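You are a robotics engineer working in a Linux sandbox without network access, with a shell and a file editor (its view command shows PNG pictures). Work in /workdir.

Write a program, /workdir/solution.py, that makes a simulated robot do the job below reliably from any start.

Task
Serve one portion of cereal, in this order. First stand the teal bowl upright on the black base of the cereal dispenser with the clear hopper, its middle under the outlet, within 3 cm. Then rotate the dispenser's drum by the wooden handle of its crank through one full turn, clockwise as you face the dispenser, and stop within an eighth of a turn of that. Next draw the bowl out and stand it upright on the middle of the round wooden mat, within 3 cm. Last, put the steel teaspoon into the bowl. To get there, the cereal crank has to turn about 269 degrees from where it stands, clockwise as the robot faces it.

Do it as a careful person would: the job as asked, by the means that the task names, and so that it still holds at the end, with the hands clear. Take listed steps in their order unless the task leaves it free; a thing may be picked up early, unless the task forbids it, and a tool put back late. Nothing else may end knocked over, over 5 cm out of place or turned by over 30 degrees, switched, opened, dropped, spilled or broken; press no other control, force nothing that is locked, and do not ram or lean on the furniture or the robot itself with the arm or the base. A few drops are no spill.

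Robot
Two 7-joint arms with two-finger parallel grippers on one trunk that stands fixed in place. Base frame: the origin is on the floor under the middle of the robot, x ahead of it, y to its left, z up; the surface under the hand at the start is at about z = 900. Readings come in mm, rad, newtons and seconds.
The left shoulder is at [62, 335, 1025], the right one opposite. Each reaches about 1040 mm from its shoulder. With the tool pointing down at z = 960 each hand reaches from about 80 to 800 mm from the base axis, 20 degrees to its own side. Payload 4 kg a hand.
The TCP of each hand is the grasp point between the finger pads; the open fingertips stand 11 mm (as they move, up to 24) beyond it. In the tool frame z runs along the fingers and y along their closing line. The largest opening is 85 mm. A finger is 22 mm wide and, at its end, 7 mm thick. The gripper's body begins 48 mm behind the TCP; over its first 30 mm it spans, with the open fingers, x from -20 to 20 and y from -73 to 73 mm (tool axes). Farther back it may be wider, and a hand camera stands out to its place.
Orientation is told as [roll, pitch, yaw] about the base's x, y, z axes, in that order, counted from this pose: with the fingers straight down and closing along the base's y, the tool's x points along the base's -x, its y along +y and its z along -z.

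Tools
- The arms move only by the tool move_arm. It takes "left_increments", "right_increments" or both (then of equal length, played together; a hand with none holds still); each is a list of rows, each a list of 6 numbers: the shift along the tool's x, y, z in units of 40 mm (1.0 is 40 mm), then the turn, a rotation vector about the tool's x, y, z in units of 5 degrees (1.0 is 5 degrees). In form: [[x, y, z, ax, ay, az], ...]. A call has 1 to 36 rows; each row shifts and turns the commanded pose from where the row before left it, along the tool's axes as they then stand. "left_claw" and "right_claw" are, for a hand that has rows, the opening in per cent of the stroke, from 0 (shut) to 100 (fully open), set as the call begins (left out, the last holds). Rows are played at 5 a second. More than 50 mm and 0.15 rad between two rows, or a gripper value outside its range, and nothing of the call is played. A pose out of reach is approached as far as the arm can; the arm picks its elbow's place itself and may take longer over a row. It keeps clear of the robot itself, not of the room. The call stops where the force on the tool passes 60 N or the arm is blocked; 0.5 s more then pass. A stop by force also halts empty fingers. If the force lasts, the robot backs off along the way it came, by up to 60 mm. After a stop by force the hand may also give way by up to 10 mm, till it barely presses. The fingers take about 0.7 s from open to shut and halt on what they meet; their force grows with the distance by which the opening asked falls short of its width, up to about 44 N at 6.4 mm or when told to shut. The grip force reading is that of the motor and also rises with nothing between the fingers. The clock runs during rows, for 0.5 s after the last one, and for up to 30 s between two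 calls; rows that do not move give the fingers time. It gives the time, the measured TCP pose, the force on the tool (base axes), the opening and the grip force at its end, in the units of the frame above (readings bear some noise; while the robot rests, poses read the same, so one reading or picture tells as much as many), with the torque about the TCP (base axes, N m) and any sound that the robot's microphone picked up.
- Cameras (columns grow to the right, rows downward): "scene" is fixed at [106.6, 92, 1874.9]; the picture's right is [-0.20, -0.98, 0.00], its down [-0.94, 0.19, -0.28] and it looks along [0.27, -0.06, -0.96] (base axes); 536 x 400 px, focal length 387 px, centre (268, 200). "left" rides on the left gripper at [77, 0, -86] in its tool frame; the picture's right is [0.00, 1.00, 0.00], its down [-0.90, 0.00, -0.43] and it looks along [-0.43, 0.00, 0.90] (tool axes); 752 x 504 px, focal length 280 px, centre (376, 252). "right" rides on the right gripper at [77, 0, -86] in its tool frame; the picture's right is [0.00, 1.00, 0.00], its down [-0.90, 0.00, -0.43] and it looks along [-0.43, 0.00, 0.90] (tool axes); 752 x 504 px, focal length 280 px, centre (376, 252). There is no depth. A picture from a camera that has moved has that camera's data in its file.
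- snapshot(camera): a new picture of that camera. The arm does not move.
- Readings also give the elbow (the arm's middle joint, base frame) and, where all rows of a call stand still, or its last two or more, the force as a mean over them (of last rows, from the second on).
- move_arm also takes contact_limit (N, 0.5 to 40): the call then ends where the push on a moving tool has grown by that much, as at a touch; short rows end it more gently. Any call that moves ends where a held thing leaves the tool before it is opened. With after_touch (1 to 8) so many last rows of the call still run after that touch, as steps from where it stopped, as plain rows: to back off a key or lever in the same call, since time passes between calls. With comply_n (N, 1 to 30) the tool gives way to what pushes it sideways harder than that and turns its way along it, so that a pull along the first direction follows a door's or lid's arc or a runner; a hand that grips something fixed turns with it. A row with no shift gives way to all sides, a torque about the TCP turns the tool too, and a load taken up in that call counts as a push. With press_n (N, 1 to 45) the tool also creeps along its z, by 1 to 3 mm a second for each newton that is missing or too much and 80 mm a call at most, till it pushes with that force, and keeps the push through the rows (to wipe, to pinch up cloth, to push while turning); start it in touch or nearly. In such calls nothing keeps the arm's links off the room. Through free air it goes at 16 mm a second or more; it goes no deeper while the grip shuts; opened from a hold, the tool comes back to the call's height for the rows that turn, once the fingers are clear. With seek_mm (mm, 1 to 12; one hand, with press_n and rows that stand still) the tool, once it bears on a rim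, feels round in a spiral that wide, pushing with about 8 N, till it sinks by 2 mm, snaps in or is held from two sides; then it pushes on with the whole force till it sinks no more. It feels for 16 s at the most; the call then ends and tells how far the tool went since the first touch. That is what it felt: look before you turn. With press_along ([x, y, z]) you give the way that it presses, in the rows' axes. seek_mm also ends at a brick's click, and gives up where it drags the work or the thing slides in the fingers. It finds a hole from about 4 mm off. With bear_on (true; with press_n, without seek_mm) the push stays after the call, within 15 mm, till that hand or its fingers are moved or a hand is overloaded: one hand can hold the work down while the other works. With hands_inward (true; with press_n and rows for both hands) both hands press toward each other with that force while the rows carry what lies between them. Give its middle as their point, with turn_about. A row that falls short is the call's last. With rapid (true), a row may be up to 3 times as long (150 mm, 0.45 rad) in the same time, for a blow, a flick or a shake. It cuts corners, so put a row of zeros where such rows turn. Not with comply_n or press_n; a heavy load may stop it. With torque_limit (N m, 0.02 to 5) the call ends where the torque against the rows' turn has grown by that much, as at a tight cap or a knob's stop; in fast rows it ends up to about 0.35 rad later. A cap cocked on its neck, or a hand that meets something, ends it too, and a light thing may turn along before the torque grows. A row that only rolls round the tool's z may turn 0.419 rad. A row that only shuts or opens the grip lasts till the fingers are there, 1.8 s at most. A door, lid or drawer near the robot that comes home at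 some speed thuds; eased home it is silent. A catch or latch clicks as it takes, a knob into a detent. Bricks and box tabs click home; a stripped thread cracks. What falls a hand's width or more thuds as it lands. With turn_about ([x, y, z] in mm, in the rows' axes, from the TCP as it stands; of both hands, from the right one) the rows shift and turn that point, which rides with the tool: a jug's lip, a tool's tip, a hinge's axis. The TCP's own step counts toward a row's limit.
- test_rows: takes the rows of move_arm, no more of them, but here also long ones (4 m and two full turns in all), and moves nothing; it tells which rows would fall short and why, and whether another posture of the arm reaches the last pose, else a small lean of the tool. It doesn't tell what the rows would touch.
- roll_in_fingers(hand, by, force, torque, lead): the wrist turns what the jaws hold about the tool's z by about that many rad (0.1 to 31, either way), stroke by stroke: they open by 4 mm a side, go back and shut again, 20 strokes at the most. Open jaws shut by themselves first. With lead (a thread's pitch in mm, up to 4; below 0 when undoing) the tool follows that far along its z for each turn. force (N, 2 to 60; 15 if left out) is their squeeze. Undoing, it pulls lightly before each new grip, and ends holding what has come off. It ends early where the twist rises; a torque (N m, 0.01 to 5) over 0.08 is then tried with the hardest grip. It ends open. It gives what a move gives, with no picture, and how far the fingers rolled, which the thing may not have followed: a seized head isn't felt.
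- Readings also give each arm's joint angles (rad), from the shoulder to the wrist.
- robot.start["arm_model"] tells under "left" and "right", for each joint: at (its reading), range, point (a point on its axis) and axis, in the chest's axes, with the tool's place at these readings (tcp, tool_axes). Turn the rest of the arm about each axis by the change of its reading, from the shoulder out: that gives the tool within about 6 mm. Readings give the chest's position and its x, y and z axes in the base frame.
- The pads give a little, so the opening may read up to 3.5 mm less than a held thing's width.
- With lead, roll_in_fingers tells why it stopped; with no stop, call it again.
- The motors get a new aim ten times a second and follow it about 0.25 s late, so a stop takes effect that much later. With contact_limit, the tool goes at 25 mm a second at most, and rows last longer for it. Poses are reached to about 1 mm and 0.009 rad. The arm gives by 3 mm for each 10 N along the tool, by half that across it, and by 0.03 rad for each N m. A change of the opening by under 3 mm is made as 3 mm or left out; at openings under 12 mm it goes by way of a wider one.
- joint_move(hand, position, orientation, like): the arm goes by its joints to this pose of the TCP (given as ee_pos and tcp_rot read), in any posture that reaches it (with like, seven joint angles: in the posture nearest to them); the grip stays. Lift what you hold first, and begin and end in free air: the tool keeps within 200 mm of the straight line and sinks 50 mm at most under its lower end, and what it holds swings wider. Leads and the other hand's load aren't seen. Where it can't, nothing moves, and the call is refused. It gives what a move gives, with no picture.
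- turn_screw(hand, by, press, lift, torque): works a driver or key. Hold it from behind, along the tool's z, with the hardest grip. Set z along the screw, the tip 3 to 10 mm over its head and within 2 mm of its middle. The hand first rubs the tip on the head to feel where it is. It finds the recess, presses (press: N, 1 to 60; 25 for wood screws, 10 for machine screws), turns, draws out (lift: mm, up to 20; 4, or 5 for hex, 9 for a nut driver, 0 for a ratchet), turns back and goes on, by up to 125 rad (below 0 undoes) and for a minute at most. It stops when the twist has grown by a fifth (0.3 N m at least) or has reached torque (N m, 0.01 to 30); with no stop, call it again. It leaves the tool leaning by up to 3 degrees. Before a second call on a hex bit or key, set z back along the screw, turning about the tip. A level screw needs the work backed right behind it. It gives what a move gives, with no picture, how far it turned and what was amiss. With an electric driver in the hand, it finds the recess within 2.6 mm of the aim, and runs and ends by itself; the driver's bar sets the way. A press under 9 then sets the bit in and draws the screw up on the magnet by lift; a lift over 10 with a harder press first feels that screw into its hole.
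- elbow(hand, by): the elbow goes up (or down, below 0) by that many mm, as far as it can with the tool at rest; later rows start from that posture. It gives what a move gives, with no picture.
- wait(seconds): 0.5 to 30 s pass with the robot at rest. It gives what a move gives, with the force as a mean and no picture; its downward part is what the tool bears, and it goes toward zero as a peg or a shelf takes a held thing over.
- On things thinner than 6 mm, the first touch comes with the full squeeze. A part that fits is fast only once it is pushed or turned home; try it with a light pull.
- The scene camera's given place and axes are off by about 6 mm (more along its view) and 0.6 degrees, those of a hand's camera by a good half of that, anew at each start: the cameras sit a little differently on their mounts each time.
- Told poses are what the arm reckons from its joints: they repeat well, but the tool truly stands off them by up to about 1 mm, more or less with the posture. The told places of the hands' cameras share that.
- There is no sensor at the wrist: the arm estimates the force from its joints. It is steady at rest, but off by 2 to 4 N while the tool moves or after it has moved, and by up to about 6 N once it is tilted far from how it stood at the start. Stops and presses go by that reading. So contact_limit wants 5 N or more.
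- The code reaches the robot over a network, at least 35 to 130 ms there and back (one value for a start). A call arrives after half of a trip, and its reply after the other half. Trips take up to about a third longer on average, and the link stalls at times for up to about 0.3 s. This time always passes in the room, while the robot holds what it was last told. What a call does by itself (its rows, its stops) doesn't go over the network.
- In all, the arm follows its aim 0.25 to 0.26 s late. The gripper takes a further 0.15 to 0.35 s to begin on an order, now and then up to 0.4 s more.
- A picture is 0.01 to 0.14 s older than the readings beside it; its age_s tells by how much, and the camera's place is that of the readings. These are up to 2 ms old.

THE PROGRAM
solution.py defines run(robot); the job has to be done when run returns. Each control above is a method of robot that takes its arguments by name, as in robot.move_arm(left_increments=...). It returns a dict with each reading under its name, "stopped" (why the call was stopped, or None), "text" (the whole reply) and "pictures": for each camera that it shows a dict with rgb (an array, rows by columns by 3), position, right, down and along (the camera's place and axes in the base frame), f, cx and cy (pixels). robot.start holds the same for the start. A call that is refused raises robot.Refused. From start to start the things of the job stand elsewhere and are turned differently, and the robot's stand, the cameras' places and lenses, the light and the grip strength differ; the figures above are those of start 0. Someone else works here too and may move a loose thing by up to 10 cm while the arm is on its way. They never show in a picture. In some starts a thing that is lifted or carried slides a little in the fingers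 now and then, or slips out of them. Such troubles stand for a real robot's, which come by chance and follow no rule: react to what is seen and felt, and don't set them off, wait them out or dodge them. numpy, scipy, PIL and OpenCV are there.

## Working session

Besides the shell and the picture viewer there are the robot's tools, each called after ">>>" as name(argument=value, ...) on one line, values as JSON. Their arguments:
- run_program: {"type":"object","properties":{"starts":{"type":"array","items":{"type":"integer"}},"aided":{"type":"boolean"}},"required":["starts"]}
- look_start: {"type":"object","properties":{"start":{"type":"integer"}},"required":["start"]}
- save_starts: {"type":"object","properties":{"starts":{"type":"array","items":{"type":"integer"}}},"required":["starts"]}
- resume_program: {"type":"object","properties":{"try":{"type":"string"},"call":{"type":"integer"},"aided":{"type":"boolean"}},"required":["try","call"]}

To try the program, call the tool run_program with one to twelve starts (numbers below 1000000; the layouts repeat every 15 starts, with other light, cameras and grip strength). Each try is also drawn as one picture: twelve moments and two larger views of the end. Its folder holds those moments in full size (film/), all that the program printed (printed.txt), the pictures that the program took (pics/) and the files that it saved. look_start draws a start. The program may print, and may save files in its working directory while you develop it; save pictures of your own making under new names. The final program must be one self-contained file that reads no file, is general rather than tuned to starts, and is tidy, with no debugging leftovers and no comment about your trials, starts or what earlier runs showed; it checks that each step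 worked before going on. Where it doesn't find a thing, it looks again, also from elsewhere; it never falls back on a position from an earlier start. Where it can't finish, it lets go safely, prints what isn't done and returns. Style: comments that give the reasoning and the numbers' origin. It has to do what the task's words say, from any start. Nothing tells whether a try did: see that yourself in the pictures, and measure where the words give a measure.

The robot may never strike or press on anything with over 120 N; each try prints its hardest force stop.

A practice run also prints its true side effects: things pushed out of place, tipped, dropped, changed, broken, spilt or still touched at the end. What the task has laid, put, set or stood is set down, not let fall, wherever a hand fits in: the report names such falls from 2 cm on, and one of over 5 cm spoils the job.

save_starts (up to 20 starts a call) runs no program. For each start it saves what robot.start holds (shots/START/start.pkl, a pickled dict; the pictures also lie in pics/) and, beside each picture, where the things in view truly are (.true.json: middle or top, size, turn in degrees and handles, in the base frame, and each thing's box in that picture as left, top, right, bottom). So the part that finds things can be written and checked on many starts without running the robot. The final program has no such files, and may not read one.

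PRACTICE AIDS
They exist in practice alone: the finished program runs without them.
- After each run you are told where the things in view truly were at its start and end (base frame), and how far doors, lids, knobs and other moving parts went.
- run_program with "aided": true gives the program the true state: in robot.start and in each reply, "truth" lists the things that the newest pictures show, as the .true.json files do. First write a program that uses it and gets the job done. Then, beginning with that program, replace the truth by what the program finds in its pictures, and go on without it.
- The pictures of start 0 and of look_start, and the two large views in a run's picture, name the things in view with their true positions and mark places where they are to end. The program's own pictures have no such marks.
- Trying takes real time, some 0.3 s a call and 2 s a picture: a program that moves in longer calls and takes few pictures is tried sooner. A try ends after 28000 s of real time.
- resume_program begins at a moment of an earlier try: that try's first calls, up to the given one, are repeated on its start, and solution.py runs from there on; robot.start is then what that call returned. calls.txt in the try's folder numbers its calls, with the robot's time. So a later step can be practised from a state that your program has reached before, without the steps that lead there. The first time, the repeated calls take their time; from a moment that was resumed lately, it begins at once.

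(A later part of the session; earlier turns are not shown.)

```bash
cd /workdir; cat src/a_head.py src/b1_view.py src/b2_fit.py
```

```text
"""Serve one portion of cereal: bowl under the outlet, crank round, bowl onto the mat, spoon in.

The cameras are first calibrated on the speckled counter. Every thing is found by fitting its
known shape to several pictures, is looked at again just before it is touched, and is measured
once more after each step. Lengths are mm, angles rad, poses 4 x 4 matrices in the base frame.
The sizes of the things and of the hand were read off rectified close-up pictures.
"""
import contextlib
import functools
import itertools
import math
from math import cos, pi, radians, sin
from typing import Callable, NamedTuple

import cv2
import numpy as np
from scipy.optimize import least_squares
from scipy.spatial.transform import Rotation

X, Y, UP = np.eye(3)

# Bowl: outer (radius, height) from foot to rim. Its wall leans out by 25 degrees at the rim.
BOWL = ((30.0, 0.0), (52.0, 18.0), (63.0, 38.0), (72.0, 59.0))
FOOT_R, (RIM_R, RIM_Z), WALL_LEAN = BOWL[0][0], BOWL[-1], radians(25)
MAT_R, MAT_Z = 75.0, 10.0
# Dispenser. Its frame lies on the counter under the outlet, x pointing to its back.
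BASE_FRONT, BASE_BACK, BASE_HALF, BASE_Z = -90.0, 125.0, 90.0, 12.0
AXLE_Z, CRANK_R = 163.0, 26.0
HANDLE_END, HANDLE_ROOT = -112.0, -55.0
HANDLE_RADII = 11.8, 8.6  # at its end and at its root
# The task gives 269 degrees as the way from where the crank stands to the drum's full turn.
CRANK_TURN = radians(269)
# Spoon. Its frame lies on the counter under the tip of its head, x pointing along the handle.
SPOON_LENGTH, HEAD_LENGTH, HEAD_WIDTH, STEM_WIDTH = 136.0, 43.0, 29.0, 9.5
SPOON_Z = 4.0  # height of its outline
CROCK_R, CROCK_BAND_Z = 105.0, 286.0  # the water crock beside the dispenser, at its blue band
TIPS = 24.0  # nearly shut fingertips stand this far beyond the TCP
STROKE = 85.0


class Trouble(Exception):
    """An attempt went wrong; the step that made it may look and try again."""


class NoWay(Trouble):
    """No arm can go where it should."""


class Undone(Trouble):
    """What the step before had brought about no longer holds, so that step comes again."""


# ------------------------------------------------------------------ geometry

def unit(v):
    return np.asarray(v, float) / np.linalg.norm(v)


def wrap(angle):
    return (angle + pi) % (2 * pi) - pi


def apart(a, b):
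    """Distance of two places as seen from above."""
    return math.hypot(a[0] - b[0], a[1] - b[1])


def heading(pose):
    """Where a pose's x axis points, as seen from above."""
    return math.atan2(pose[1, 0], pose[0, 0])


def leaning(pose):
    """The angle of a pose's z axis from upright."""
    return math.acos(min(1, pose[2, 2]))


def shift(x, y, z):
    pose = np.eye(4)
    pose[:3, 3] = x, y, z
    return pose


def turn(axis, angle):
    x, y, z = axis
    cross = np.array([[0, -z, y], [z, 0, -x], [-y, x, 0]])
    pose = np.eye(4)
    pose[:3, :3] += sin(angle) * cross + (1 - cos(angle)) * cross @ cross
    return pose


def standing(x, y, z, yaw=0.0):
    return shift(x, y, z) @ turn(UP, yaw)


def frame(origin, z, x):
    """The pose with this origin and z axis whose x axis lies nearest to x."""
    z = unit(z)
    x = unit(x - z * np.dot(x, z))
    pose = shift(*origin)
    pose[:3, :3] = np.column_stack([x, np.cross(z, x), z])
    return pose


def carry(pose, points):
    """Points given in a pose's frame, in the frame that the pose is given in."""
    return np.asarray(points, float) @ pose[:3, :3].T + pose[:3, 3]


def ring(radius, z, count):
    angles = np.linspace(0, 2 * pi, count, endpoint=False)
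    return np.column_stack([radius * np.cos(angles), radius * np.sin(angles), np.full(count, z)])


def rotation_vector(matrix):
    return Rotation.from_matrix(matrix[:3, :3]).as_rotvec()


def straight(poses, step, swing):
    """The poses after the first, filled in so that no stride is over step mm or swing rad."""
    dense = []
    for a, b in zip(poses, poses[1:]):
        way, spin = b[:3, 3] - a[:3, 3], rotation_vector(a[:3, :3].T @ b[:3, :3])
        angle = np.linalg.norm(spin)
        count = max(1, math.ceil(max(np.linalg.norm(way) / step, angle / swing)))
        dense += [shift(*way * k / count) @ a @ turn(spin / max(angle, 1e-9), angle * k / count)
                  for k in range(1, count + 1)]
    return dense


def blend(keys, step, swing):
    """Rows (x, y, z, yaw, tilt) filled in evenly between the key rows, the first included."""
    keys = np.array(keys, float)
    dense = [keys[0]]
    for a, b in zip(keys, keys[1:]):
        count = math.ceil(max(np.linalg.norm((b - a)[:3]) / step, abs(b - a)[3:].max() / swing))
        dense += [a + (b - a) * k / count for k in range(1, count + 1)]
    return dense


def handle_place(angle, x):
    """A point on the handle's axis in the dispenser's frame; the angle counts clockwise from up."""
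    return np.array([x, -CRANK_R * sin(angle), AXLE_Z + CRANK_R * cos(angle)])


# ------------------------------------------------------------------ pictures

HAND_CAMERA = np.array([77.0, 0.0, -86.0])  # in the tool frame
# The part of the counter that the hands may come near, as x and y ranges.
COUNTER = (120, 1100), (-700, 620)


def ramp(value, low, high):
    return np.clip((value - low) / (high - low), 0, 1)


# In log colours the counter scatters by 0.04. The things read (red - green, green - blue): bowl
# (-0.9, -0.2), mat, handle and cereal (0.2, 0.25), crock's band (-0.35, -0.27), press (0.5, 0).
COLOURS = {
    "teal": lambda r, g, b: ramp(2 * g - r - b, 0.1, 0.6),
    "wood": lambda r, g, b: ramp(np.minimum(r - g, g - b), 0.02, 0.16),
    "blue": lambda r, g, b: ramp(np.minimum(g - r, b - g), 0.08, 0.22) * ramp(2 * g - r - b, 0.45, 0.3),
    "red": lambda r, g, b: ramp(r - 2 * g + b, 0.05, 0.4),
    "dark": lambda r, g, b: ramp((r + g + b) / 3, 0.2, -0.9),
}


def blur(image, sigma):
    return cv2.GaussianBlur(image, (0, 0), sigma)


def level_grid(x_range, y_range, z, step):
    """Points on a level plane; rows run along x and columns along y."""
    x, y = np.meshgrid(np.arange(*x_range, step), np.arange(*y_range, step), indexing="ij")
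    return np.dstack([x, y, np.full(x.shape, z)])


class Camera:
    """What calibration tells of a camera: its offset from the told pose, and its white."""

    def __init__(self):
        self.offset = np.eye(4)
        self.white = np.zeros(3, np.float32)


class View:
    """One picture with its camera's pose, and a mask of the pixels that the robot leaves free."""

    def __init__(self, picture, camera, arms, side):
        self.camera, self.side = camera, side
        self.told = frame(picture["position"], picture["along"], np.array(picture["right"]))
        self.focal, self.centre = picture["f"], np.array([picture["cx"], picture["cy"]]) - 0.5
        self.rgb = np.array(picture["rgb"], np.uint8)
        rows, columns = np.indices(self.rgb.shape[:2])
        free = np.ones(rows.shape, np.uint8)
        for arm in arms:
            centres, radii = arm.balls(arm.joints)
            if arm.side == side:
                centres = centres[:Arm.LINK_BALLS]
                # The fingers begin just under the picture's middle and spread toward its corners;
                # their tips lie 135 mm from the lens.
                across = abs(columns - self.centre[0]) / self.focal - arm.gap / 2 / 135
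                outline = np.interp(across, (-0.04, -0.02, 0.18, 0.23, 0.4, 1.2), (0.4, 0.07, 0.07, 0.26, 0.28, 0.72))
                free[rows > self.centre[1] + self.focal * outline] = 0
            for centre, radius in zip(centres, radii):
                depth = (centre - self.told[:3, 3]) @ self.told[:3, 2]
                if depth > 2 * radius:
                    pixel = tuple(self.project(centre).astype(int).tolist())
                    cv2.circle(free, pixel, int(self.focal * (radius + 10) / depth), 0, -1)
        self.free = free
        self.features = {}

    @property
    def pose(self):
        return self.told @ self.camera.offset

    def project(self, points):
        local = carry(np.linalg.inv(self.pose), points)
        depth = local[..., 2:]
        return np.where(depth > 20, self.centre + self.focal * local[..., :2] / np.maximum(depth, 20), -1e4)

    def rays(self, pixels):
        """The pixels' directions in the camera's own axes."""
        flat = (pixels - self.centre) / self.focal
        return np.concatenate([flat, np.ones_like(flat[..., :1])], axis=-1)

    def sample(self, image, pixels):
        """An image's values at a table of pixels, and which of these are free."""
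        pixels = pixels.astype(np.float32)
        return (cv2.remap(image, pixels, None, cv2.INTER_LINEAR),
                cv2.remap(self.free, pixels, None, cv2.INTER_NEAREST) > 0)

    def footprint(self, points):
        """How many mm of a level plane a pixel covers there, the long way."""
        way = points - self.pose[:3, 3]
        depth = np.maximum(way @ self.pose[:3, 2], 20)
        return depth / self.focal * np.sqrt(np.linalg.norm(way, axis=-1) / abs(way[..., 2]))

    def logs(self):
        """Log colours, 0 for the counter's own; the 10 keeps the grain of blacks small."""
        return np.log(self.rgb + np.float32(10)) - self.camera.white

    def feature(self, name):
        """For each pixel, from 0 to 1, how much it has this colour."""
        if name not in self.features:
            self.features[name] = COLOURS[name](*cv2.split(blur(self.logs(), 0.7)))
        return self.features[name]


def speckle_matches(views, top):
    """Rows (view, pixel, other view, its pixel, mm per pixel) of the same speckles of the counter."""
    step, half, search = 1.5, 16, 12  # patches of 50 mm, sought within 18 mm
    grid = level_grid(*COUNTER, top, step)
    maps = []
    for view in views:
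        grey, free = view.sample(view.logs().mean(2), view.project(grid))
        usable = cv2.erode(free.astype(np.uint8), np.ones((2 * half + 9,) * 2, np.uint8)) > 0
        maps.append((blur(grey, 1) - blur(grey, 5), usable))
    matches, edge = [], half + search
    for row, column in itertools.product(*(range(edge, size - edge, 30) for size in grid.shape[:2])):
        place = grid[row, column]
        sizes = {index: view.footprint(place) for index, view in enumerate(views) if maps[index][1][row, column]}
        for a, b in itertools.combinations([index for index in sizes if sizes[index] < 4], 2):
            patch = maps[a][0][row - half:row + half + 1, column - half:column + half + 1]
            around = maps[b][0][row - edge:row + edge + 1, column - edge:column + edge + 1]
            scores = cv2.matchTemplate(around, patch, cv2.TM_CCOEFF_NORMED)
            i, j = np.unravel_index(scores.argmax(), scores.shape)
            # A true match is a sharp peak inside the window; an edge or a plain face gives a ridge.
            if (scores[i, j] > 0.65 and 0 < min(i, j) and max(i, j) < 2 * search
                    and (scores > scores[i, j] - 0.25).sum() < 30):
                moved = [i + peak_offset(*scores[i - 1:i + 2, j]) - search,
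                         j + peak_offset(*scores[i, j - 1:j + 2]) - search, 0]
                matches.append((a, views[a].project(place), b, views[b].project(place + step * np.array(moved)),
                                math.hypot(sizes[a], sizes[b])))
    return matches


def peak_offset(before, at, after):
    """Where the parabola through three evenly spaced values peaks, from the middle one."""
    return (after - before) / (2 * np.maximum(2 * at - before - after, 1e-6))


def small_pose(numbers):
    """A pose from a shift and a rotation vector."""
    pose = shift(*numbers[:3])
    pose[:3, :3] = Rotation.from_rotvec(numbers[3:]).as_matrix()
    return pose


def calibrate(views, top):
    """Set the cameras' offsets so that all views agree on the speckles; returns the counter's height."""
    cameras = list({id(view.camera): view.camera for view in views}.values())
    grid = level_grid(*COUNTER, top, 8)
    for camera in cameras:
        samples = [view.sample(view.logs(), view.project(grid)) for view in views if view.camera is camera]
        colours = np.vstack([colours[free] for colours, free in samples])
        greys = colours.mean(1, keepdims=True)
        # Most of what lies in the counter's plane is the counter, so the median is its colour.
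        camera.white = camera.white + np.median(colours - greys, 0) + np.median(greys)
    matches = speckle_matches(views, top)
    if len(matches) < 50:
        return top
    first, first_pixels, second, second_pixels, sizes = map(np.array, zip(*matches))
    ends = [(indices, np.array([views[index].rays(pixel) for index, pixel in zip(indices, pixels)]))
            for indices, pixels in ((first, first_pixels), (second, second_pixels))]
    # The task tells how far the mounts are off: 6 mm and 0.6 degrees, a hand's half of that.
    spreads = np.array([[6, 6, 12, 0.01, 0.01, 0.01]] * len(cameras))
    for view in views:
        if view.side != "scene":
            spreads[cameras.index(view.camera)] = 3, 3, 7, 0.006, 0.006, 0.006

    def misfit(numbers):
        for camera, offset in zip(cameras, numbers[1:].reshape(-1, 6) * spreads):
            camera.offset = small_pose(offset)
        poses, places = np.array([view.pose for view in views]), []
        for indices, rays in ends:
            origins, ways = poses[indices, :3, 3], np.einsum("nij,nj->ni", poses[indices, :3, :3], rays)
            places.append(origins[:, :2] + ways[:, :2] * (top + numbers[0] - origins[:, 2:]) / ways[:, 2:])
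        # The matches of a view share the error of the arm's pose, so each counts only for a little.
        return np.concatenate([((places[0] - places[1]) / sizes[:, None]).ravel(), numbers / 2, 8 * numbers[:1]])

    solution = least_squares(misfit, np.zeros(1 + spreads.size), loss="soft_l1", f_scale=0.5).x
    return top + solution[0]


# ------------------------------------------------------------------ finding things

def agreement(views, colour, points):
    """For a table of points, the colour's mean over the views that see them.

    Only where a thing truly is do views from different places agree on its colour. A point that
    only a few views see counts for less.
    """
    total = count = 0
    for view in views:
        values, free = view.sample(view.feature(colour), view.project(points))
        total, count = total + values * free, count + free
    return (total / np.maximum(count, 0.6 * len(views))).astype(np.float32)


def match_shape(image, step, distance, inside, outside, yaw=0.0):
    """Everywhere, an image's mean within a shape less its mean around it.

    distance(x, y) is the distance from the shape's outline, below 0 within; inside and outside
    are ranges of it.
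    """
    reach = np.arange(-int(240 / step), int(240 / step) + 1) * step
    x, y = np.meshgrid(reach, reach, indexing="ij")
    off = distance(x * cos(yaw) + y * sin(yaw), y * cos(yaw) - x * sin(yaw))
    masks = [(low < off) & (off <= high) for low, high in (inside, outside)]
    kernel = masks[0] / masks[0].sum() - masks[1] / masks[1].sum()
    return cv2.filter2D(image, -1, kernel, borderType=cv2.BORDER_CONSTANT)


def disc(radius):
    return lambda x, y: np.hypot(x, y) - radius


def box(front, back, half):
    return lambda x, y: np.maximum(np.maximum(front - x, x - back), abs(y) - half)


def best_place(grid, scores):
    index = np.unravel_index(scores.argmax(), scores.shape)
    return scores[index], grid[index]


class Part(NamedTuple):
    """A convex part of a thing, for fitting its outline."""

    colour: str
    points: Callable  # from the fit's numbers to points whose hull the part is
    cover: str = ""  # colour of what may hide it
    trusted: int = 1000  # the outline counts only where it runs through so many first points


def outline_edges(view, part, points, window):
    """Where a part's outline truly runs in a view, sought within window mm of where it is expected.

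    Gives, for the edges found, the weights that make their model points of the part's points, their
    outward normals and their pixels; then the number of stations at which an edge was sought.
    """
    pixels = view.project(points)
    if pixels.min() < -2000 or pixels.max() > 2500:
        return None
    corners = cv2.convexHull(pixels.astype(np.float32), returnPoints=False)[:, 0]
    sides = np.roll(pixels[corners], -1, 0) - pixels[corners]
    lengths = np.linalg.norm(sides, axis=1)
    ends = np.cumsum(lengths)
    stations = np.arange(0.5, ends[-1], max(3, ends[-1] / 120))
    side, rows = np.searchsorted(ends, stations), np.arange(len(stations))
    first, second = corners[side], corners[(side + 1) % len(corners)]
    # Half-way in the picture lies, in space, toward the nearer end.
    depths = carry(np.linalg.inv(view.pose), points)[:, 2]
    rest = (ends[side] - stations) / lengths[side]
    share = rest / depths[first] / (rest / depths[first] + (1 - rest) / depths[second])
    weights = np.zeros((len(stations), len(points)))
    weights[rows, first], weights[rows, second] = share, 1 - share
    places, along = view.project(weights @ points), sides[side] / lengths[side, None]
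    normals = along[:, ::-1] * [1, -1]

    reach = 2 + int(window * view.focal / depths.mean())
    offsets = np.arange(-reach - 3, reach + 4)
    # Each profile across the outline is a mean of five, which evens out the counter's speckles.
    table = (places[:, None, None] + offsets[:, None, None] * normals[:, None, None]
             + np.linspace(-3, 3, 5)[:, None] * along[:, None, None]).reshape(len(rows), -1, 2)
    values, free = view.sample(view.feature(part.colour), table)
    if part.cover:
        free &= view.sample(view.feature(part.cover), table)[0] < 0.2
    free[weights[:, :part.trusted].sum(1) < 0.8] = False
    profiles, free = values.reshape(len(rows), -1, 5).mean(2), free.reshape(len(rows), -1, 5).all(2)
    drops = cv2.filter2D(profiles, -1, np.array([[0.3, 0.4, 0.3, 0, -0.3, -0.4, -0.3]]))[:, 3:-3]
    free = cv2.erode(free.astype(np.uint8), np.ones((1, 7), np.uint8))[:, 3:-3] > 0
    # Of two edges alike, the nearer is taken.
    best = (drops * free * (1 - 0.4 * (offsets[3:-3] / reach) ** 2)).argmax(1)
    inner = np.clip(best, 1, 2 * reach - 1)
    found = (best == inner) & (drops[rows, best] > 0.17) & free[rows, inner - 1] & free[rows, inner + 1]
    moved = best - reach + np.clip(peak_offset(*(drops[rows, inner + k] for k in (-1, 0, 1))), -1, 1)
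    return weights[found], normals[found], (places + moved[:, None] * normals)[found], free[:, reach].sum()


def fit_outlines(views, parts, spreads, windows, least=15):
    """The numbers that bring the parts' outlines onto the pictures' edges, in ever narrower windows.

    The numbers start at 0 and are expected within their spreads. The result is None unless each
    part has the least number of edges, and a third of those sought, within 1.5 pixels.
    """
    scaled = np.zeros(len(spreads))
    for window in windows:
        found = [(index, view, *edges) for index, part in enumerate(parts) for view in views
                 if (edges := outline_edges(view, part, part.points(scaled * spreads), window))]

        def misses(scaled):
            models = [part.points(scaled * spreads) for part in parts]
            return [((view.project(weights @ models[index]) - pixels) * normals).sum(1)
                    for index, view, weights, normals, pixels, _ in found]

        def misfit(scaled):
            # The arc tangent caps what a wrong edge can pull. The spreads settle what the
            # pictures leave open; they count double, as neighbouring edges err alike.
            cap = max(0.7, window / 4)
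            return np.concatenate([*(cap * np.arctan(miss / cap) for miss in misses(scaled)), 2 * scaled])

        scaled = least_squares(misfit, scaled, max_nfev=15).x
    close, sought = np.zeros((2, len(parts)))
    for (index, *_, count), miss in zip(found, misses(scaled)):
        close[index] += (abs(miss) < 1.5).sum()
        sought[index] += count
    log('fit', parts[0].colour, close, (close / np.maximum(sought, 1)).round(2), (scaled * spreads).round(2))
    return scaled * spreads if (close >= np.maximum(least, sought / 3)).all() else None


# The bowl's colour ends 1.3 mm inside its rounded lip. Its lower wall mirrors the counter, so only
# the rim's edge can be trusted.
BOWL_POINTS = np.vstack([ring(RIM_R - 1.3, RIM_Z - 1.3, 64)] + [ring(radius, z, 48) for radius, z in BOWL[:-1]])
MAT_POINTS = np.vstack([ring(MAT_R, z, 48) for z in (0, -MAT_Z)])
# The base's top edge is rounded, which takes 3 mm off its outline.
BASE_POINTS = np.array(list(itertools.product((BASE_FRONT, BASE_BACK), (-BASE_HALF, BASE_HALF), (0, BASE_Z - 3))))


def handle_points(angle):
    return np.vstack([handle_place(angle, x) + ring(radius, 0, 16)[:, ::-1]
                      for x, radius in zip((HANDLE_END, HANDLE_ROOT), HANDLE_RADII)])
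```

```bash
cd /workdir; cat src/b3_spoon.py src/b4_eyes.py src/c_arm.py
```

```text
# ------------------------------------------------------------------ the spoon's look

def round_kernel(size):
    return cv2.getStructuringElement(cv2.MORPH_ELLIPSE, (int(size) | 1,) * 2)


def spoon_kernels(yaw, step):
    """Weights for the three edge layers of a SpoonMap, for a spoon with its middle at the centre.

    Edges count for it where they follow its outline, and against it where they cross its handle;
    each is weighed against the counter around.
    """
    reach = np.arange(-int(90 / step), int(90 / step) + 1) * step
    a, b = np.meshgrid(reach, reach, indexing="ij")
    x, y = a * cos(yaw) + b * sin(yaw) + SPOON_LENGTH / 2, b * cos(yaw) - a * sin(yaw)
    head = (np.hypot(2 * x / HEAD_LENGTH - 1, 2 * y / HEAD_WIDTH) - 1) * (HEAD_LENGTH + HEAD_WIDTH) / 4
    off = np.minimum(head, box(HEAD_LENGTH - 5, SPOON_LENGTH, STEM_WIDTH / 2)(x, y))
    outline, around = np.exp(-(off / max(step, 1.5)) ** 2 / 2), (5 < off) & (off < 14)

    def contrast(inner, part):
        return inner * part / (inner * part).sum() - around * part / (around * part).sum()

    stem, end = (HEAD_LENGTH < x) & (x < SPOON_LENGTH - 3), x >= SPOON_LENGTH - 3
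    along = contrast(outline, stem) + contrast(outline, x <= HEAD_LENGTH) + 0.15 * contrast(outline, end)
    across = -contrast(off < -1.5, stem)
    directed = along * np.exp(2j * np.arctan2(*np.gradient(off)[::-1])) + across * np.exp(2j * yaw)
    return directed.real, directed.imag, across


class SpoonMap:
    """Views laid onto a grid on the counter and merged, to seek the spoon in.

    Its steel mirrors the room and may be of any brightness. What tells it from the speckled counter
    is the run of its edges and the lamp's image in its head.
    """

    def __init__(self, views, pose, x_range, y_range, step):
        self.pose, self.grid, self.step = pose, level_grid(x_range, y_range, SPOON_Z, step), step
        grid, layers, weights = carry(pose, self.grid), [], []
        for view in views:
            logs, free = view.sample(view.logs(), view.project(grid))
            grey = logs.mean(2)
            weights.append(cv2.erode(free.astype(np.uint8), None) / np.maximum(view.footprint(grid), 1.5) ** 2)
            # The slope is squared as a complex number, so that light-dark and dark-light read alike.
            x, y = np.gradient(blur(grey, 0.8), step)
            edges = (x + 1j * y) ** 2 / (x * x + y * y + 0.015 ** 2)
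            # Speckles are up to 13 mm wide, the lamp's image up to 26.
            even = blur(cv2.morphologyEx(grey, cv2.MORPH_CLOSE, round_kernel(13 / step)), 2 / step)
            glint = cv2.morphologyEx(even, cv2.MORPH_TOPHAT, round_kernel(28 / step))
            glint = ramp(cv2.dilate(glint, round_kernel(26 / step)), 0.12, 0.35)
            plain = ramp(blur(logs[..., 2] - logs[..., 0], 3 / step), 0.4, 0.15)
            grain = blur(grey, 2 / step) - blur(grey, 5 / step)
            grain /= np.sqrt(blur(grain ** 2, 4 / step) + 1e-4)
            layers.append([edges.real, edges.imag, abs(edges) - 0.7, glint, plain, grain])
        layers, weights = np.array(layers), np.array(weights)
        *self.edges, self.glint, self.plain, _ = (weights[:, None] * layers).sum(0) / (weights.sum(0) + 1e-3)
        # Only on the counter itself do different views show the same speckles.
        grains = weights * layers[:, -1]
        self.counter = ((grains.sum(0) ** 2 - (grains ** 2).sum(0))
                        / (weights.sum(0) ** 2 - (weights ** 2).sum(0) + 1e-3))

    def outline(self, yaw):
        """For each place of the spoon's middle, how well the edges fit."""
        return sum(cv2.filter2D(layer, -1, kernel, borderType=cv2.BORDER_CONSTANT)
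                   for layer, kernel in zip(self.edges, spoon_kernels(yaw, self.step)))

    def setting(self, yaw):
        """For each place, how far the head glints, the spoon has no colour and lies on the counter."""
        def mean(layer, xs, y):
            places = carry(turn(UP, yaw), [[x - SPOON_LENGTH / 2, y, 0] for x in xs])[:, :2]
            return sum(np.roll(layer, -place, (0, 1)) for place in np.rint(places / self.step).astype(int)) / len(xs)

        whole = range(10, int(SPOON_LENGTH), 15)
        counter = blur(self.counter, 5 / self.step)
        return ((0.15 + mean(self.glint, (15, 28), 0)) * ramp(mean(self.plain, whole, 0), 0.5, 0.9)
                * ramp(np.minimum(mean(counter, whole, 22), mean(counter, whole, -22)), 0, 0.2))

    def best(self, rate, yaws, count=1):
        """The best (score, pose) pairs that lie apart from each other; rate(yaw) gives the scores."""
        scores, turned = np.full((2, *self.grid.shape[:2]), -1.0)
        for yaw in yaws:
            rated = rate(yaw)
            turned[rated > scores] = yaw
            scores = np.maximum(scores, rated)
        found = []
        for _ in range(count):
            score, place = best_place(self.grid, scores)
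            middle = self.pose @ standing(*place[:2], 0, turned.flat[scores.argmax()])
            found.append((score, middle @ shift(-SPOON_LENGTH / 2, 0, 0)))
            scores[np.linalg.norm(self.grid - place, axis=2) < 60] = -1
        return found
# ------------------------------------------------------------------ the eyes

class Eyes:
    """Takes pictures and finds the things in them. What is not found is given as None.

    Most finders take a guess to fit from; without one they first search the whole counter.
    """

    def __init__(self, robot, room, arms):
        self.robot, self.room, self.arms = robot, room, arms
        self.cameras = {side: Camera() for side in ("left", "right", "scene")}

    def look(self, *sides):
        """New views from these cameras, or from all."""
        return [View(self.robot.snapshot(camera=side)["pictures"][side], self.cameras[side], self.arms, side)
                for side in sides or self.cameras]

    def counter(self, height, step=4.0):
        return level_grid(*COUNTER, self.room.top + height, step)

    def dispenser(self, views, guess=None):
        """The dispenser's pose and its crank's angle."""
        if guess is None:
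            # The cereal in the hopper tells where it stands, the base and the handle how it is turned.
            grid = self.counter(BASE_Z)
            dark = agreement(views, "dark", grid)
            cereal = blur(agreement(views, "wood", self.counter(235)), 5)
            candidates = []
            for yaw in np.radians(range(0, 360, 5)):
                base = match_shape(dark, 4, box(BASE_FRONT, BASE_BACK, BASE_HALF), (-50, -4), (4, 24), yaw)
                score, (x, y, _) = best_place(grid, base + 0.5 * cereal)
                pose = standing(x, y, self.room.top, yaw)
                candidates.append((score + 0.2 * self.handle(views, pose)[0], pose))
            guess = max(candidates, key=lambda candidate: candidate[0])[1]

        def pose(numbers):
            return guess @ standing(numbers[0], numbers[1], 0, numbers[2])

        base = Part("dark", lambda numbers: carry(pose(numbers), BASE_POINTS), cover="teal")
        numbers = fit_outlines(views, [base], [15, 15, 0.1], (20, 8, 4))
        if numbers is None:
            return None
        guess = pose(numbers)
        angle = self.handle(views, guess)[1]
        handle = Part("wood", lambda numbers: carry(pose(numbers), handle_points(angle + numbers[3])))
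        numbers = fit_outlines(views, [base, handle], [5, 5, 0.03, 0.2], (5, 3))
        return None if numbers is None else (pose(numbers), angle + numbers[3])

    def handle(self, views, dispenser):
        """How well the crank's handle shows at its likeliest angle, and that angle."""
        angles = np.radians(range(0, 360, 5))
        axes = np.array([[handle_place(angle, x) for x in np.linspace(HANDLE_END, HANDLE_ROOT, 8)]
                         for angle in angles])
        spots = axes[:, :, None] + ring(6, 0, 6)[:, ::-1]
        scores = agreement(views, "wood", carry(dispenser, spots.reshape(len(angles), -1, 3))).mean(1)
        return scores.max(), angles[scores.argmax()]

    def bowl(self, views, guess=None):
        """The pose of a bowl that stands upright or, having slipped onto an edge, leans."""
        if guess is None:
            grid = self.counter(RIM_Z)
            scores = match_shape(agreement(views, "teal", grid), 4, disc(RIM_R), (-30, -3), (8, 30))
            guess = shift(*best_place(grid, scores)[1] - [0, 0, RIM_Z - 5])
        rim = guess @ shift(0, 0, RIM_Z)
        bowl = self.fit_bowl(views, guess, rim, [25, 25, 6, 0.2, 0.2, 0], (30, 12, 5, 3))
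        if bowl is not None and leaning(bowl) > radians(8):
            return bowl
        # Held near upright, the fit is surer where much of the rim is hidden.
        rim = shift(*rim[:3, 3])
        return self.fit_bowl(views, rim @ shift(0, 0, -RIM_Z), rim, [25, 25, 6, 0.03, 0.03, 0], (30, 12, 5, 3))

    def held_bowl(self, views, guess, tool):
        """The pose of a bowl in the fingers, where it can slide and swing only between the pads."""
        return self.fit_bowl(views, guess, tool @ shift(0, 0, 11), [4, 1, 5, 0.05, 0.15, 0.05], (20, 8, 3, 2))

    def fit_bowl(self, views, guess, pivot, spreads, windows):
        def pose(numbers):
            return pivot @ small_pose(numbers) @ np.linalg.inv(pivot) @ guess

        rim = Part("teal", lambda numbers: carry(pose(numbers), BOWL_POINTS), trusted=64)
        numbers = fit_outlines(views, [rim], spreads, windows, least=30)
        return None if numbers is None else pose(numbers)

    def mat(self, views, guess=None):
        """The middle of the mat's top."""
        if guess is None:
            grid = self.counter(MAT_Z)
            scores = match_shape(agreement(views, "wood", grid), 4, disc(MAT_R), (-75, -3), (5, 30))
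            guess = best_place(grid, scores)[1]
        edge = Part("wood", lambda numbers: MAT_POINTS + guess + [*numbers, 0], cover="teal")
        numbers = fit_outlines(views, [edge], [20, 20], (15, 6, 3), least=35)
        return None if numbers is None else guess + [*numbers, 0]

    def crock(self, views, yaw):
        """The pose of the water crock, an obstacle, told by the blue band round its belly."""
        def scores(grid):
            total = 0
            for view in views:
                toward = view.pose[:3, 3] - grid
                for angle in np.arctan2(toward[..., 1], toward[..., 0]) + np.linspace(-1, 1, 7)[:, None, None]:
                    band = grid + CROCK_R * np.dstack([np.cos(angle), np.sin(angle), 0 * angle])
                    # Nothing on the robot is blue, so even the parts of a picture near it count.
                    for height, weight in ((-8, 1), (8, 1), (-19, -1), (19, -1)):
                        blue, _ = view.sample(view.feature("blue"), view.project(band + height * UP))
                        total = total + weight / 14 * blue
            return total

        grid = self.counter(CROCK_BAND_Z, 10)
        x, y, z = best_place(grid, scores(grid))[1]
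        grid = level_grid((x - 15, x + 15), (y - 15, y + 15), z, 2)
        # A view that shows the whole band adds 1 to the score.
        score, (x, y, _) = best_place(grid, scores(grid))
        log('crock', score)
        return standing(x, y, self.room.top, yaw) if score > 0.8 else None

    def press(self, views, yaw):
        """The pose of the red sandwich press, an obstacle, taken as a box with rounded corners."""
        grid = self.counter(112)
        scores = match_shape(agreement(views, "red", grid), 4, box(-115, 115, 150), (-50, -4), (4, 40), yaw)
        guess = standing(*best_place(grid, scores)[1][:2], self.room.top, yaw)
        corners = np.vstack([ring(21, z, 16) + [x, y, 0] for x in (-87, 96) for y in (-128, 128) for z in (16, 112)])

        def pose(numbers):
            return guess @ standing(numbers[0], numbers[1], 0, numbers[2])

        body = Part("red", lambda numbers: carry(pose(numbers), corners))
        numbers = fit_outlines(views, [body], [30, 30, 0.1], (40, 15, 6, 3))
        return None if numbers is None else pose(numbers)

    def spoon_candidates(self, views):
        """The likeliest (score, pose) pairs for a spoon lying before or beside the dispenser."""
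        chart = SpoonMap(views, self.room.dispenser, (-500, 180), (-560, 520), 2.0)
        return chart.best(lambda yaw: chart.outline(yaw) * chart.setting(yaw), np.radians(range(0, 360, 5)), 6)

    def spoon(self, views, guess):
        """The pose of a spoon that lies near a guess, from close by."""
        chart = SpoonMap(views, guess, (-50, SPOON_LENGTH + 50), (-50, 50), 1.0)
        (score, pose), = chart.best(chart.outline, np.radians(range(-14, 15, 2)))
        log('spoon near', score, (np.linalg.inv(guess) @ pose)[:2, 3].round(1), carry(pose, [74, 0, 0]).round(1))
        # The spoon scores 1 to 1.6, chance patterns in the bare counter 0.5 to 0.8.
        return pose if score > 0.88 else None

    def spoon_in_bowl(self, view, bowl):
        """Whether the spoon's handle crosses the bowl's wall, as a line on which nothing is teal.

        The lamps' images on the wall are too small for that: 15 mm against the line's 30.
        """
        line = np.array([[-x, 0, -x / 2] for x in np.linspace(2, 32, 16)])
        table = np.array([carry(bowl @ turn(UP, azimuth) @ standing(RIM_R - 2, 0, RIM_Z + 2, skew), line)
                          for azimuth in np.radians(range(0, 360, 2)) for skew in np.radians(range(-30, 31, 10))])
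        teal, free = view.sample(view.feature("teal"), view.project(table))
        log('stripe', np.where(free, teal, 1).max(1).min())
        return np.where(free, teal, 1).max(1).min() < 0.05


# ------------------------------------------------------------------ room and arms

def hand_balls(gap):
    """Balls (x, y, z, radius) in the tool frame that cover the hand behind its finger pads."""
    balls = [(-43, 0, -105, 26), (82, 0, -103, 27)]  # the box at its back and the camera
    balls += [(0, 0, -z, 41) for z in range(118, 310, 32)]
    for side in (-1, 1):
        balls += [(0, side * (gap / 2 + 13), -22, 16), (0, side * (gap / 4 + 39), -46, 14),
                  (0, side * (gap / 9 + 54), -70, 11), (0, side * 22, -78, 22),
                  (62, side * 24, -158, 27)]
    return np.array(balls, float)


class Room:
    """What is known of the things, and how far a set of balls keeps from them."""

    def __init__(self):
        self.top = 900.0  # height of the counter, as the task gives it, until it is measured
        self.dispenser = self.crock = self.press = None  # poses on the counter
        self.crank = None  # angle of the handle
        self.bowl = self.mat = None  # middle of the bowl's foot and of the mat's top

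    @property
    def front(self):
        """The direction in which the dispenser faces."""
        return heading(self.dispenser) + pi

    def blocks(self, with_bowl):
        """Upright blocks: frame, x range, y range, z range and a radius that rounds them out."""
        blocks = [(shift(-33, 0, 0), 0, 0, 0, 0, 0, 1700, 35),  # the robot's own mast and head
                  (shift(-10, 0, 0), -30, 30, -90, 90, 1520, 1700, 30)]
        if self.dispenser is not None:
            _, y, z = handle_place(self.crank, 0)
            blocks += [(self.dispenser, *block) for block in (
                (BASE_FRONT, BASE_BACK, -BASE_HALF, BASE_HALF, 0, BASE_Z, 0),
                (-30, 117, -30, 30, 136, 195, 8),  # drum housing
                (0, 0, 0, 0, 115, 136, 26),  # outlet
                (HANDLE_ROOT, -38, -13, 13, AXLE_Z - 13, AXLE_Z + 13, 0),  # hub
                (HANDLE_END, HANDLE_ROOT, y - 11, y + 11, z - 11, z + 11, 0),
                (100, 125, -19, 19, 0, 195, 0),  # post
                (0, 0, 0, 0, 195, 222, 48), (0, 0, 0, 0, 222, 360, 65))]  # hopper
        if self.crock is not None:
            blocks += [(self.crock, *block) for block in (
                (0, 0, 0, 0, 130, 362, 112), (-85, 85, -85, 85, 0, 130, 12),  # body and legs
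                (-165, -100, 0, 0, 155, 255, 14))]  # spigot
        if self.press is not None:
            blocks += [(self.press, *block) for block in (
                (-120, 120, -135, 135, 0, 120, 15), (-157, -120, -95, 95, 75, 97, 15))]
        if with_bowl and self.bowl is not None:
            blocks.append((shift(*self.bowl), 0, 0, 0, 0, 0, RIM_Z, RIM_R))
        return blocks

    def clearance(self, centres, radii, with_bowl=True):
        """The least clearance of a set of balls, or of each of several sets."""
        least = centres[..., 2] - self.top
        for pose, x0, x1, y0, y1, z0, z1, rounding in self.blocks(with_bowl):
            local = (centres - pose[:3, 3]) @ pose[:3, :3]
            out = np.maximum(np.maximum([x0, y0, z0] - local, local - [x1, y1, z1]), 0)
            flat = np.maximum(np.hypot(out[..., 0], out[..., 1]) - rounding, 0)
            least = np.minimum(least, np.hypot(flat, out[..., 2]))
        return (least - radii).min(-1)

    def along(self, poses, balls, with_bowl=True):
        """For each pose, the clearance of balls (x, y, z, radius) that ride on it."""
        poses = np.array(poses)
        centres = balls[:, :3] @ poses[:, :3, :3].transpose(0, 2, 1) + poses[:, None, :3, 3]
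        return self.clearance(centres, balls[:, 3], with_bowl)

    def sweep(self, poses, balls, with_bowl=True):
        return self.along(poses, balls, with_bowl).min()


class Arm:
    """One arm: its kinematics, its readings and its moves, all by poses in the base frame."""

    DOWN = np.diag([-1.0, 1.0, -1.0])  # the tool's axes at roll = pitch = yaw = 0
    LINK_BALLS = 16  # so many of the arm's balls, the first ones, cover upper arm and forearm

    def __init__(self, robot, side):
        self.robot, self.side = robot, side
        self.sign = 1 if side == "left" else -1
        model, chest = robot.start["arm_model"][side], np.array(robot.start["chest position"])
        self.zero, self.limits = np.array(model["at"]), np.array(model["range"])
        self.limits[3, 0] = 0.25  # the elbow is kept from stretching out
        self.points = np.array(model["point"]) + chest
        self.axes = np.array([unit(axis) for axis in model["axis"]])
        self.tool = frame(model["tcp"] + chest, model["tool_axes"][2], model["tool_axes"][0])
        self.read(robot.start)

    def read(self, reply):
        self.pose = shift(*reply[self.side + "_ee_pos"])
        angles = reply[self.side + "_tcp_rot"]
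        self.pose[:3, :3] = Rotation.from_euler("xyz", angles).as_matrix() @ self.DOWN
        self.joints = np.array(reply[self.side + "_joint angles"])
        self.gap = reply[self.side + "_finger_gap"]

    def chain(self, joints):
        """The tool's pose, and a point on each joint's axis with that axis."""
        pose, points, axes = np.eye(4), [], []
        for point, axis, angle in zip(self.points, self.axes, joints - self.zero):
            points.append(carry(pose, point))
            axes.append(pose[:3, :3] @ axis)
            pose = pose @ shift(*point) @ turn(axis, angle) @ shift(*-point)
        return pose @ self.tool, np.array(points), np.array(axes)

    def balls(self, joints):
        """Centres and radii of balls that cover the whole arm, fingertips included."""
        pose, points, _ = self.chain(joints)
        links = np.vstack([np.linspace(points[1], points[3], 9),
                           np.linspace(points[3], points[5], 7)])
        hand = np.vstack([hand_balls(self.gap), [0, 0, 0, 28]])
        return (np.vstack([links, carry(pose, hand[:, :3])]),
                np.concatenate([np.full(len(links), 50.0), hand[:, 3]]))

    def margin(self, joints):
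        return min((joints - self.limits[:, 0]).min(), (self.limits[:, 1] - joints).min())

    def crossing(self, place):
        """A cost for reaching over to the other arm's side, where that arm is in the way."""
        return max(0, -self.sign * place[1]) / 150

    def solve(self, joints, target):
        """Joints near these that reach the target (damped least squares), or None.

        Like the robot's own controller, it keeps the elbow from swivelling about the line from
        shoulder to wrist.
        """
        for _ in range(12):
            pose, points, axes = self.chain(joints)
            # 300 mm, the length of the hand, weigh as much as one rad; the elbow a tenth of that.
            error = np.concatenate([(target - pose)[:3, 3] / 300,
                                    rotation_vector(target[:3, :3] @ pose[:3, :3].T), [0]])
            if np.linalg.norm(error) < 0.004:
                return joints
            sideways = unit(np.cross(points[5] - points[1], points[3] - points[1]))
            swivel = np.cross(axes, points[3] - points) @ sideways * (np.arange(7) < 3) / 3000
            slopes = np.vstack([np.cross(axes, pose[:3, 3] - points).T / 300, axes.T, swivel])
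            joints = joints + np.linalg.solve(slopes.T @ slopes + 1e-3 * np.eye(7), slopes.T @ error)
        return None

    def postures(self, target):
        """Postures for a pose with the elbow up or outward, the most comfortable first."""
        shoulder = self.points[1]
        upper, fore, hand = np.linalg.norm(
            np.diff([*self.points[[1, 3, 5]], self.tool[:3, 3]], axis=0), axis=1)
        wrist = carry(target, [0, 0, -hand])
        reach = np.linalg.norm(wrist - shoulder)
        if not upper - fore < reach < upper + fore - 10:
            return []
        line = frame(shoulder, wrist - shoulder, UP)
        along = (reach ** 2 + upper ** 2 - fore ** 2) / (2 * reach)
        height = math.sqrt(upper ** 2 - along ** 2)
        found = []
        for swivel in np.radians([4, -20, 25, -45, 50]):
            # Shoulder and wrist are taken as ball joints (z-y-z angles), good to about 0.05 rad.
            elbow = carry(line, [height * cos(swivel), -self.sign * height * sin(swivel), along])
            first, second = unit(elbow - shoulder), unit(wrist - elbow)
            hinge = np.cross(first, second)
            upper_axes = frame(elbow, first, np.cross(hinge, first))[:3, :3]
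            fore_axes = frame(elbow, second, np.cross(hinge, second))[:3, :3]
            ends = [Rotation.from_matrix(axes).as_euler("ZYZ")
                    for axes in (upper_axes, fore_axes.T @ target[:3, :3] * [-1, -1, 1])]
            for a, b in itertools.product(*((end, wrap(end * [1, -1, 1] + [pi, 0, pi])) for end in ends)):
                joints = np.array([-a[0], a[1], a[2], math.acos(first @ second), *b])
                joints[::2] *= self.sign
                if self.margin(joints) > 0.1:
                    effort = 0.2 * abs(joints - self.joints).max() + 0.5 * abs(swivel) + 0.1 * abs(a[2])
                    found.append((effort - min(self.margin(joints), 0.5), joints))
        return [joints for _, joints in sorted(found, key=lambda item: item[0])]

    def follow(self, joints, poses, margin):
        """The postures along a path, or None if a joint comes within the margin of its limit."""
        track = []
        for pose in poses:
            joints = self.solve(joints, pose)
            if joints is None or self.margin(joints) < margin:
                return None
            track.append(joints)
        return track

    def swing(self, joints):
        """Go by the joints into this posture; False if the robot refuses to."""
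        pose = self.chain(joints)[0]
        angles = Rotation.from_matrix(pose[:3, :3] @ self.DOWN).as_euler("xyz")
        try:
            reply = self.robot.joint_move(hand=self.side, position=pose[:3, 3].tolist(),
                                          orientation=angles.tolist(), like=joints.tolist())
        except self.robot.Refused:
            return False
        self.read(reply)
        if reply["stopped"]:
            raise Trouble(f"the {self.side} arm was stopped ({reply['stopped'].split(';')[0]})")
        return True

    def rows(self, poses):
        """The tool-frame increments that lead from where the tool is through the poses."""
        steps = [np.linalg.inv(a) @ b for a, b in zip([self.pose, *poses], poses)]
        return [(step[:3, 3] / 40).tolist() + (np.degrees(rotation_vector(step)) / 5).tolist()
                for step in steps]

    def reaches(self, path):
        """Whether the robot itself finds the whole path in reach; it takes 36 rows to test."""
        picks = np.unique(np.linspace(0, len(path) - 1, 36).round().astype(int))
        rows = self.rows([path[index] for index in picks])
        return len(path) == 1 or "every row is in reach" in self.robot.test_rows(
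            **{self.side + "_increments": rows})["text"]

    def move(self, poses, step=35.0, gap=None, rest=2, touch=None, strict=True):
        """Go straight through the poses, then rest some rows. With touch (N), tell if it was felt."""
        poses = straight([self.pose, *poses], step, 0.13)
        rows = self.rows(poses) + [[0.0] * 6] * rest
        options = {} if touch is None else {"contact_limit": touch}
        if gap is not None:
            options[self.side + "_claw"] = 100 * gap / STROKE
        for first in range(0, len(rows), 36):
            reply = self.robot.move_arm(**{self.side + "_increments": rows[first:first + 36]}, **options)
            self.read(reply)
            if reply["stopped"] and touch is not None:
                return True
            if reply["stopped"]:
                raise Trouble(f"the {self.side} arm was stopped ({reply['stopped'].split(';')[0]})")
        if strict and poses and np.linalg.norm((self.pose - poses[-1])[:3, 3]) > 12:
            raise Trouble(f"the {self.side} arm fell short of its aim")
        return False

    def fingers(self, gap):
        """Set the opening. Six rows and the call's end cover the gripper's 0.75 s lag and 0.7 s run."""
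        self.move([], gap=gap, rest=6)
```

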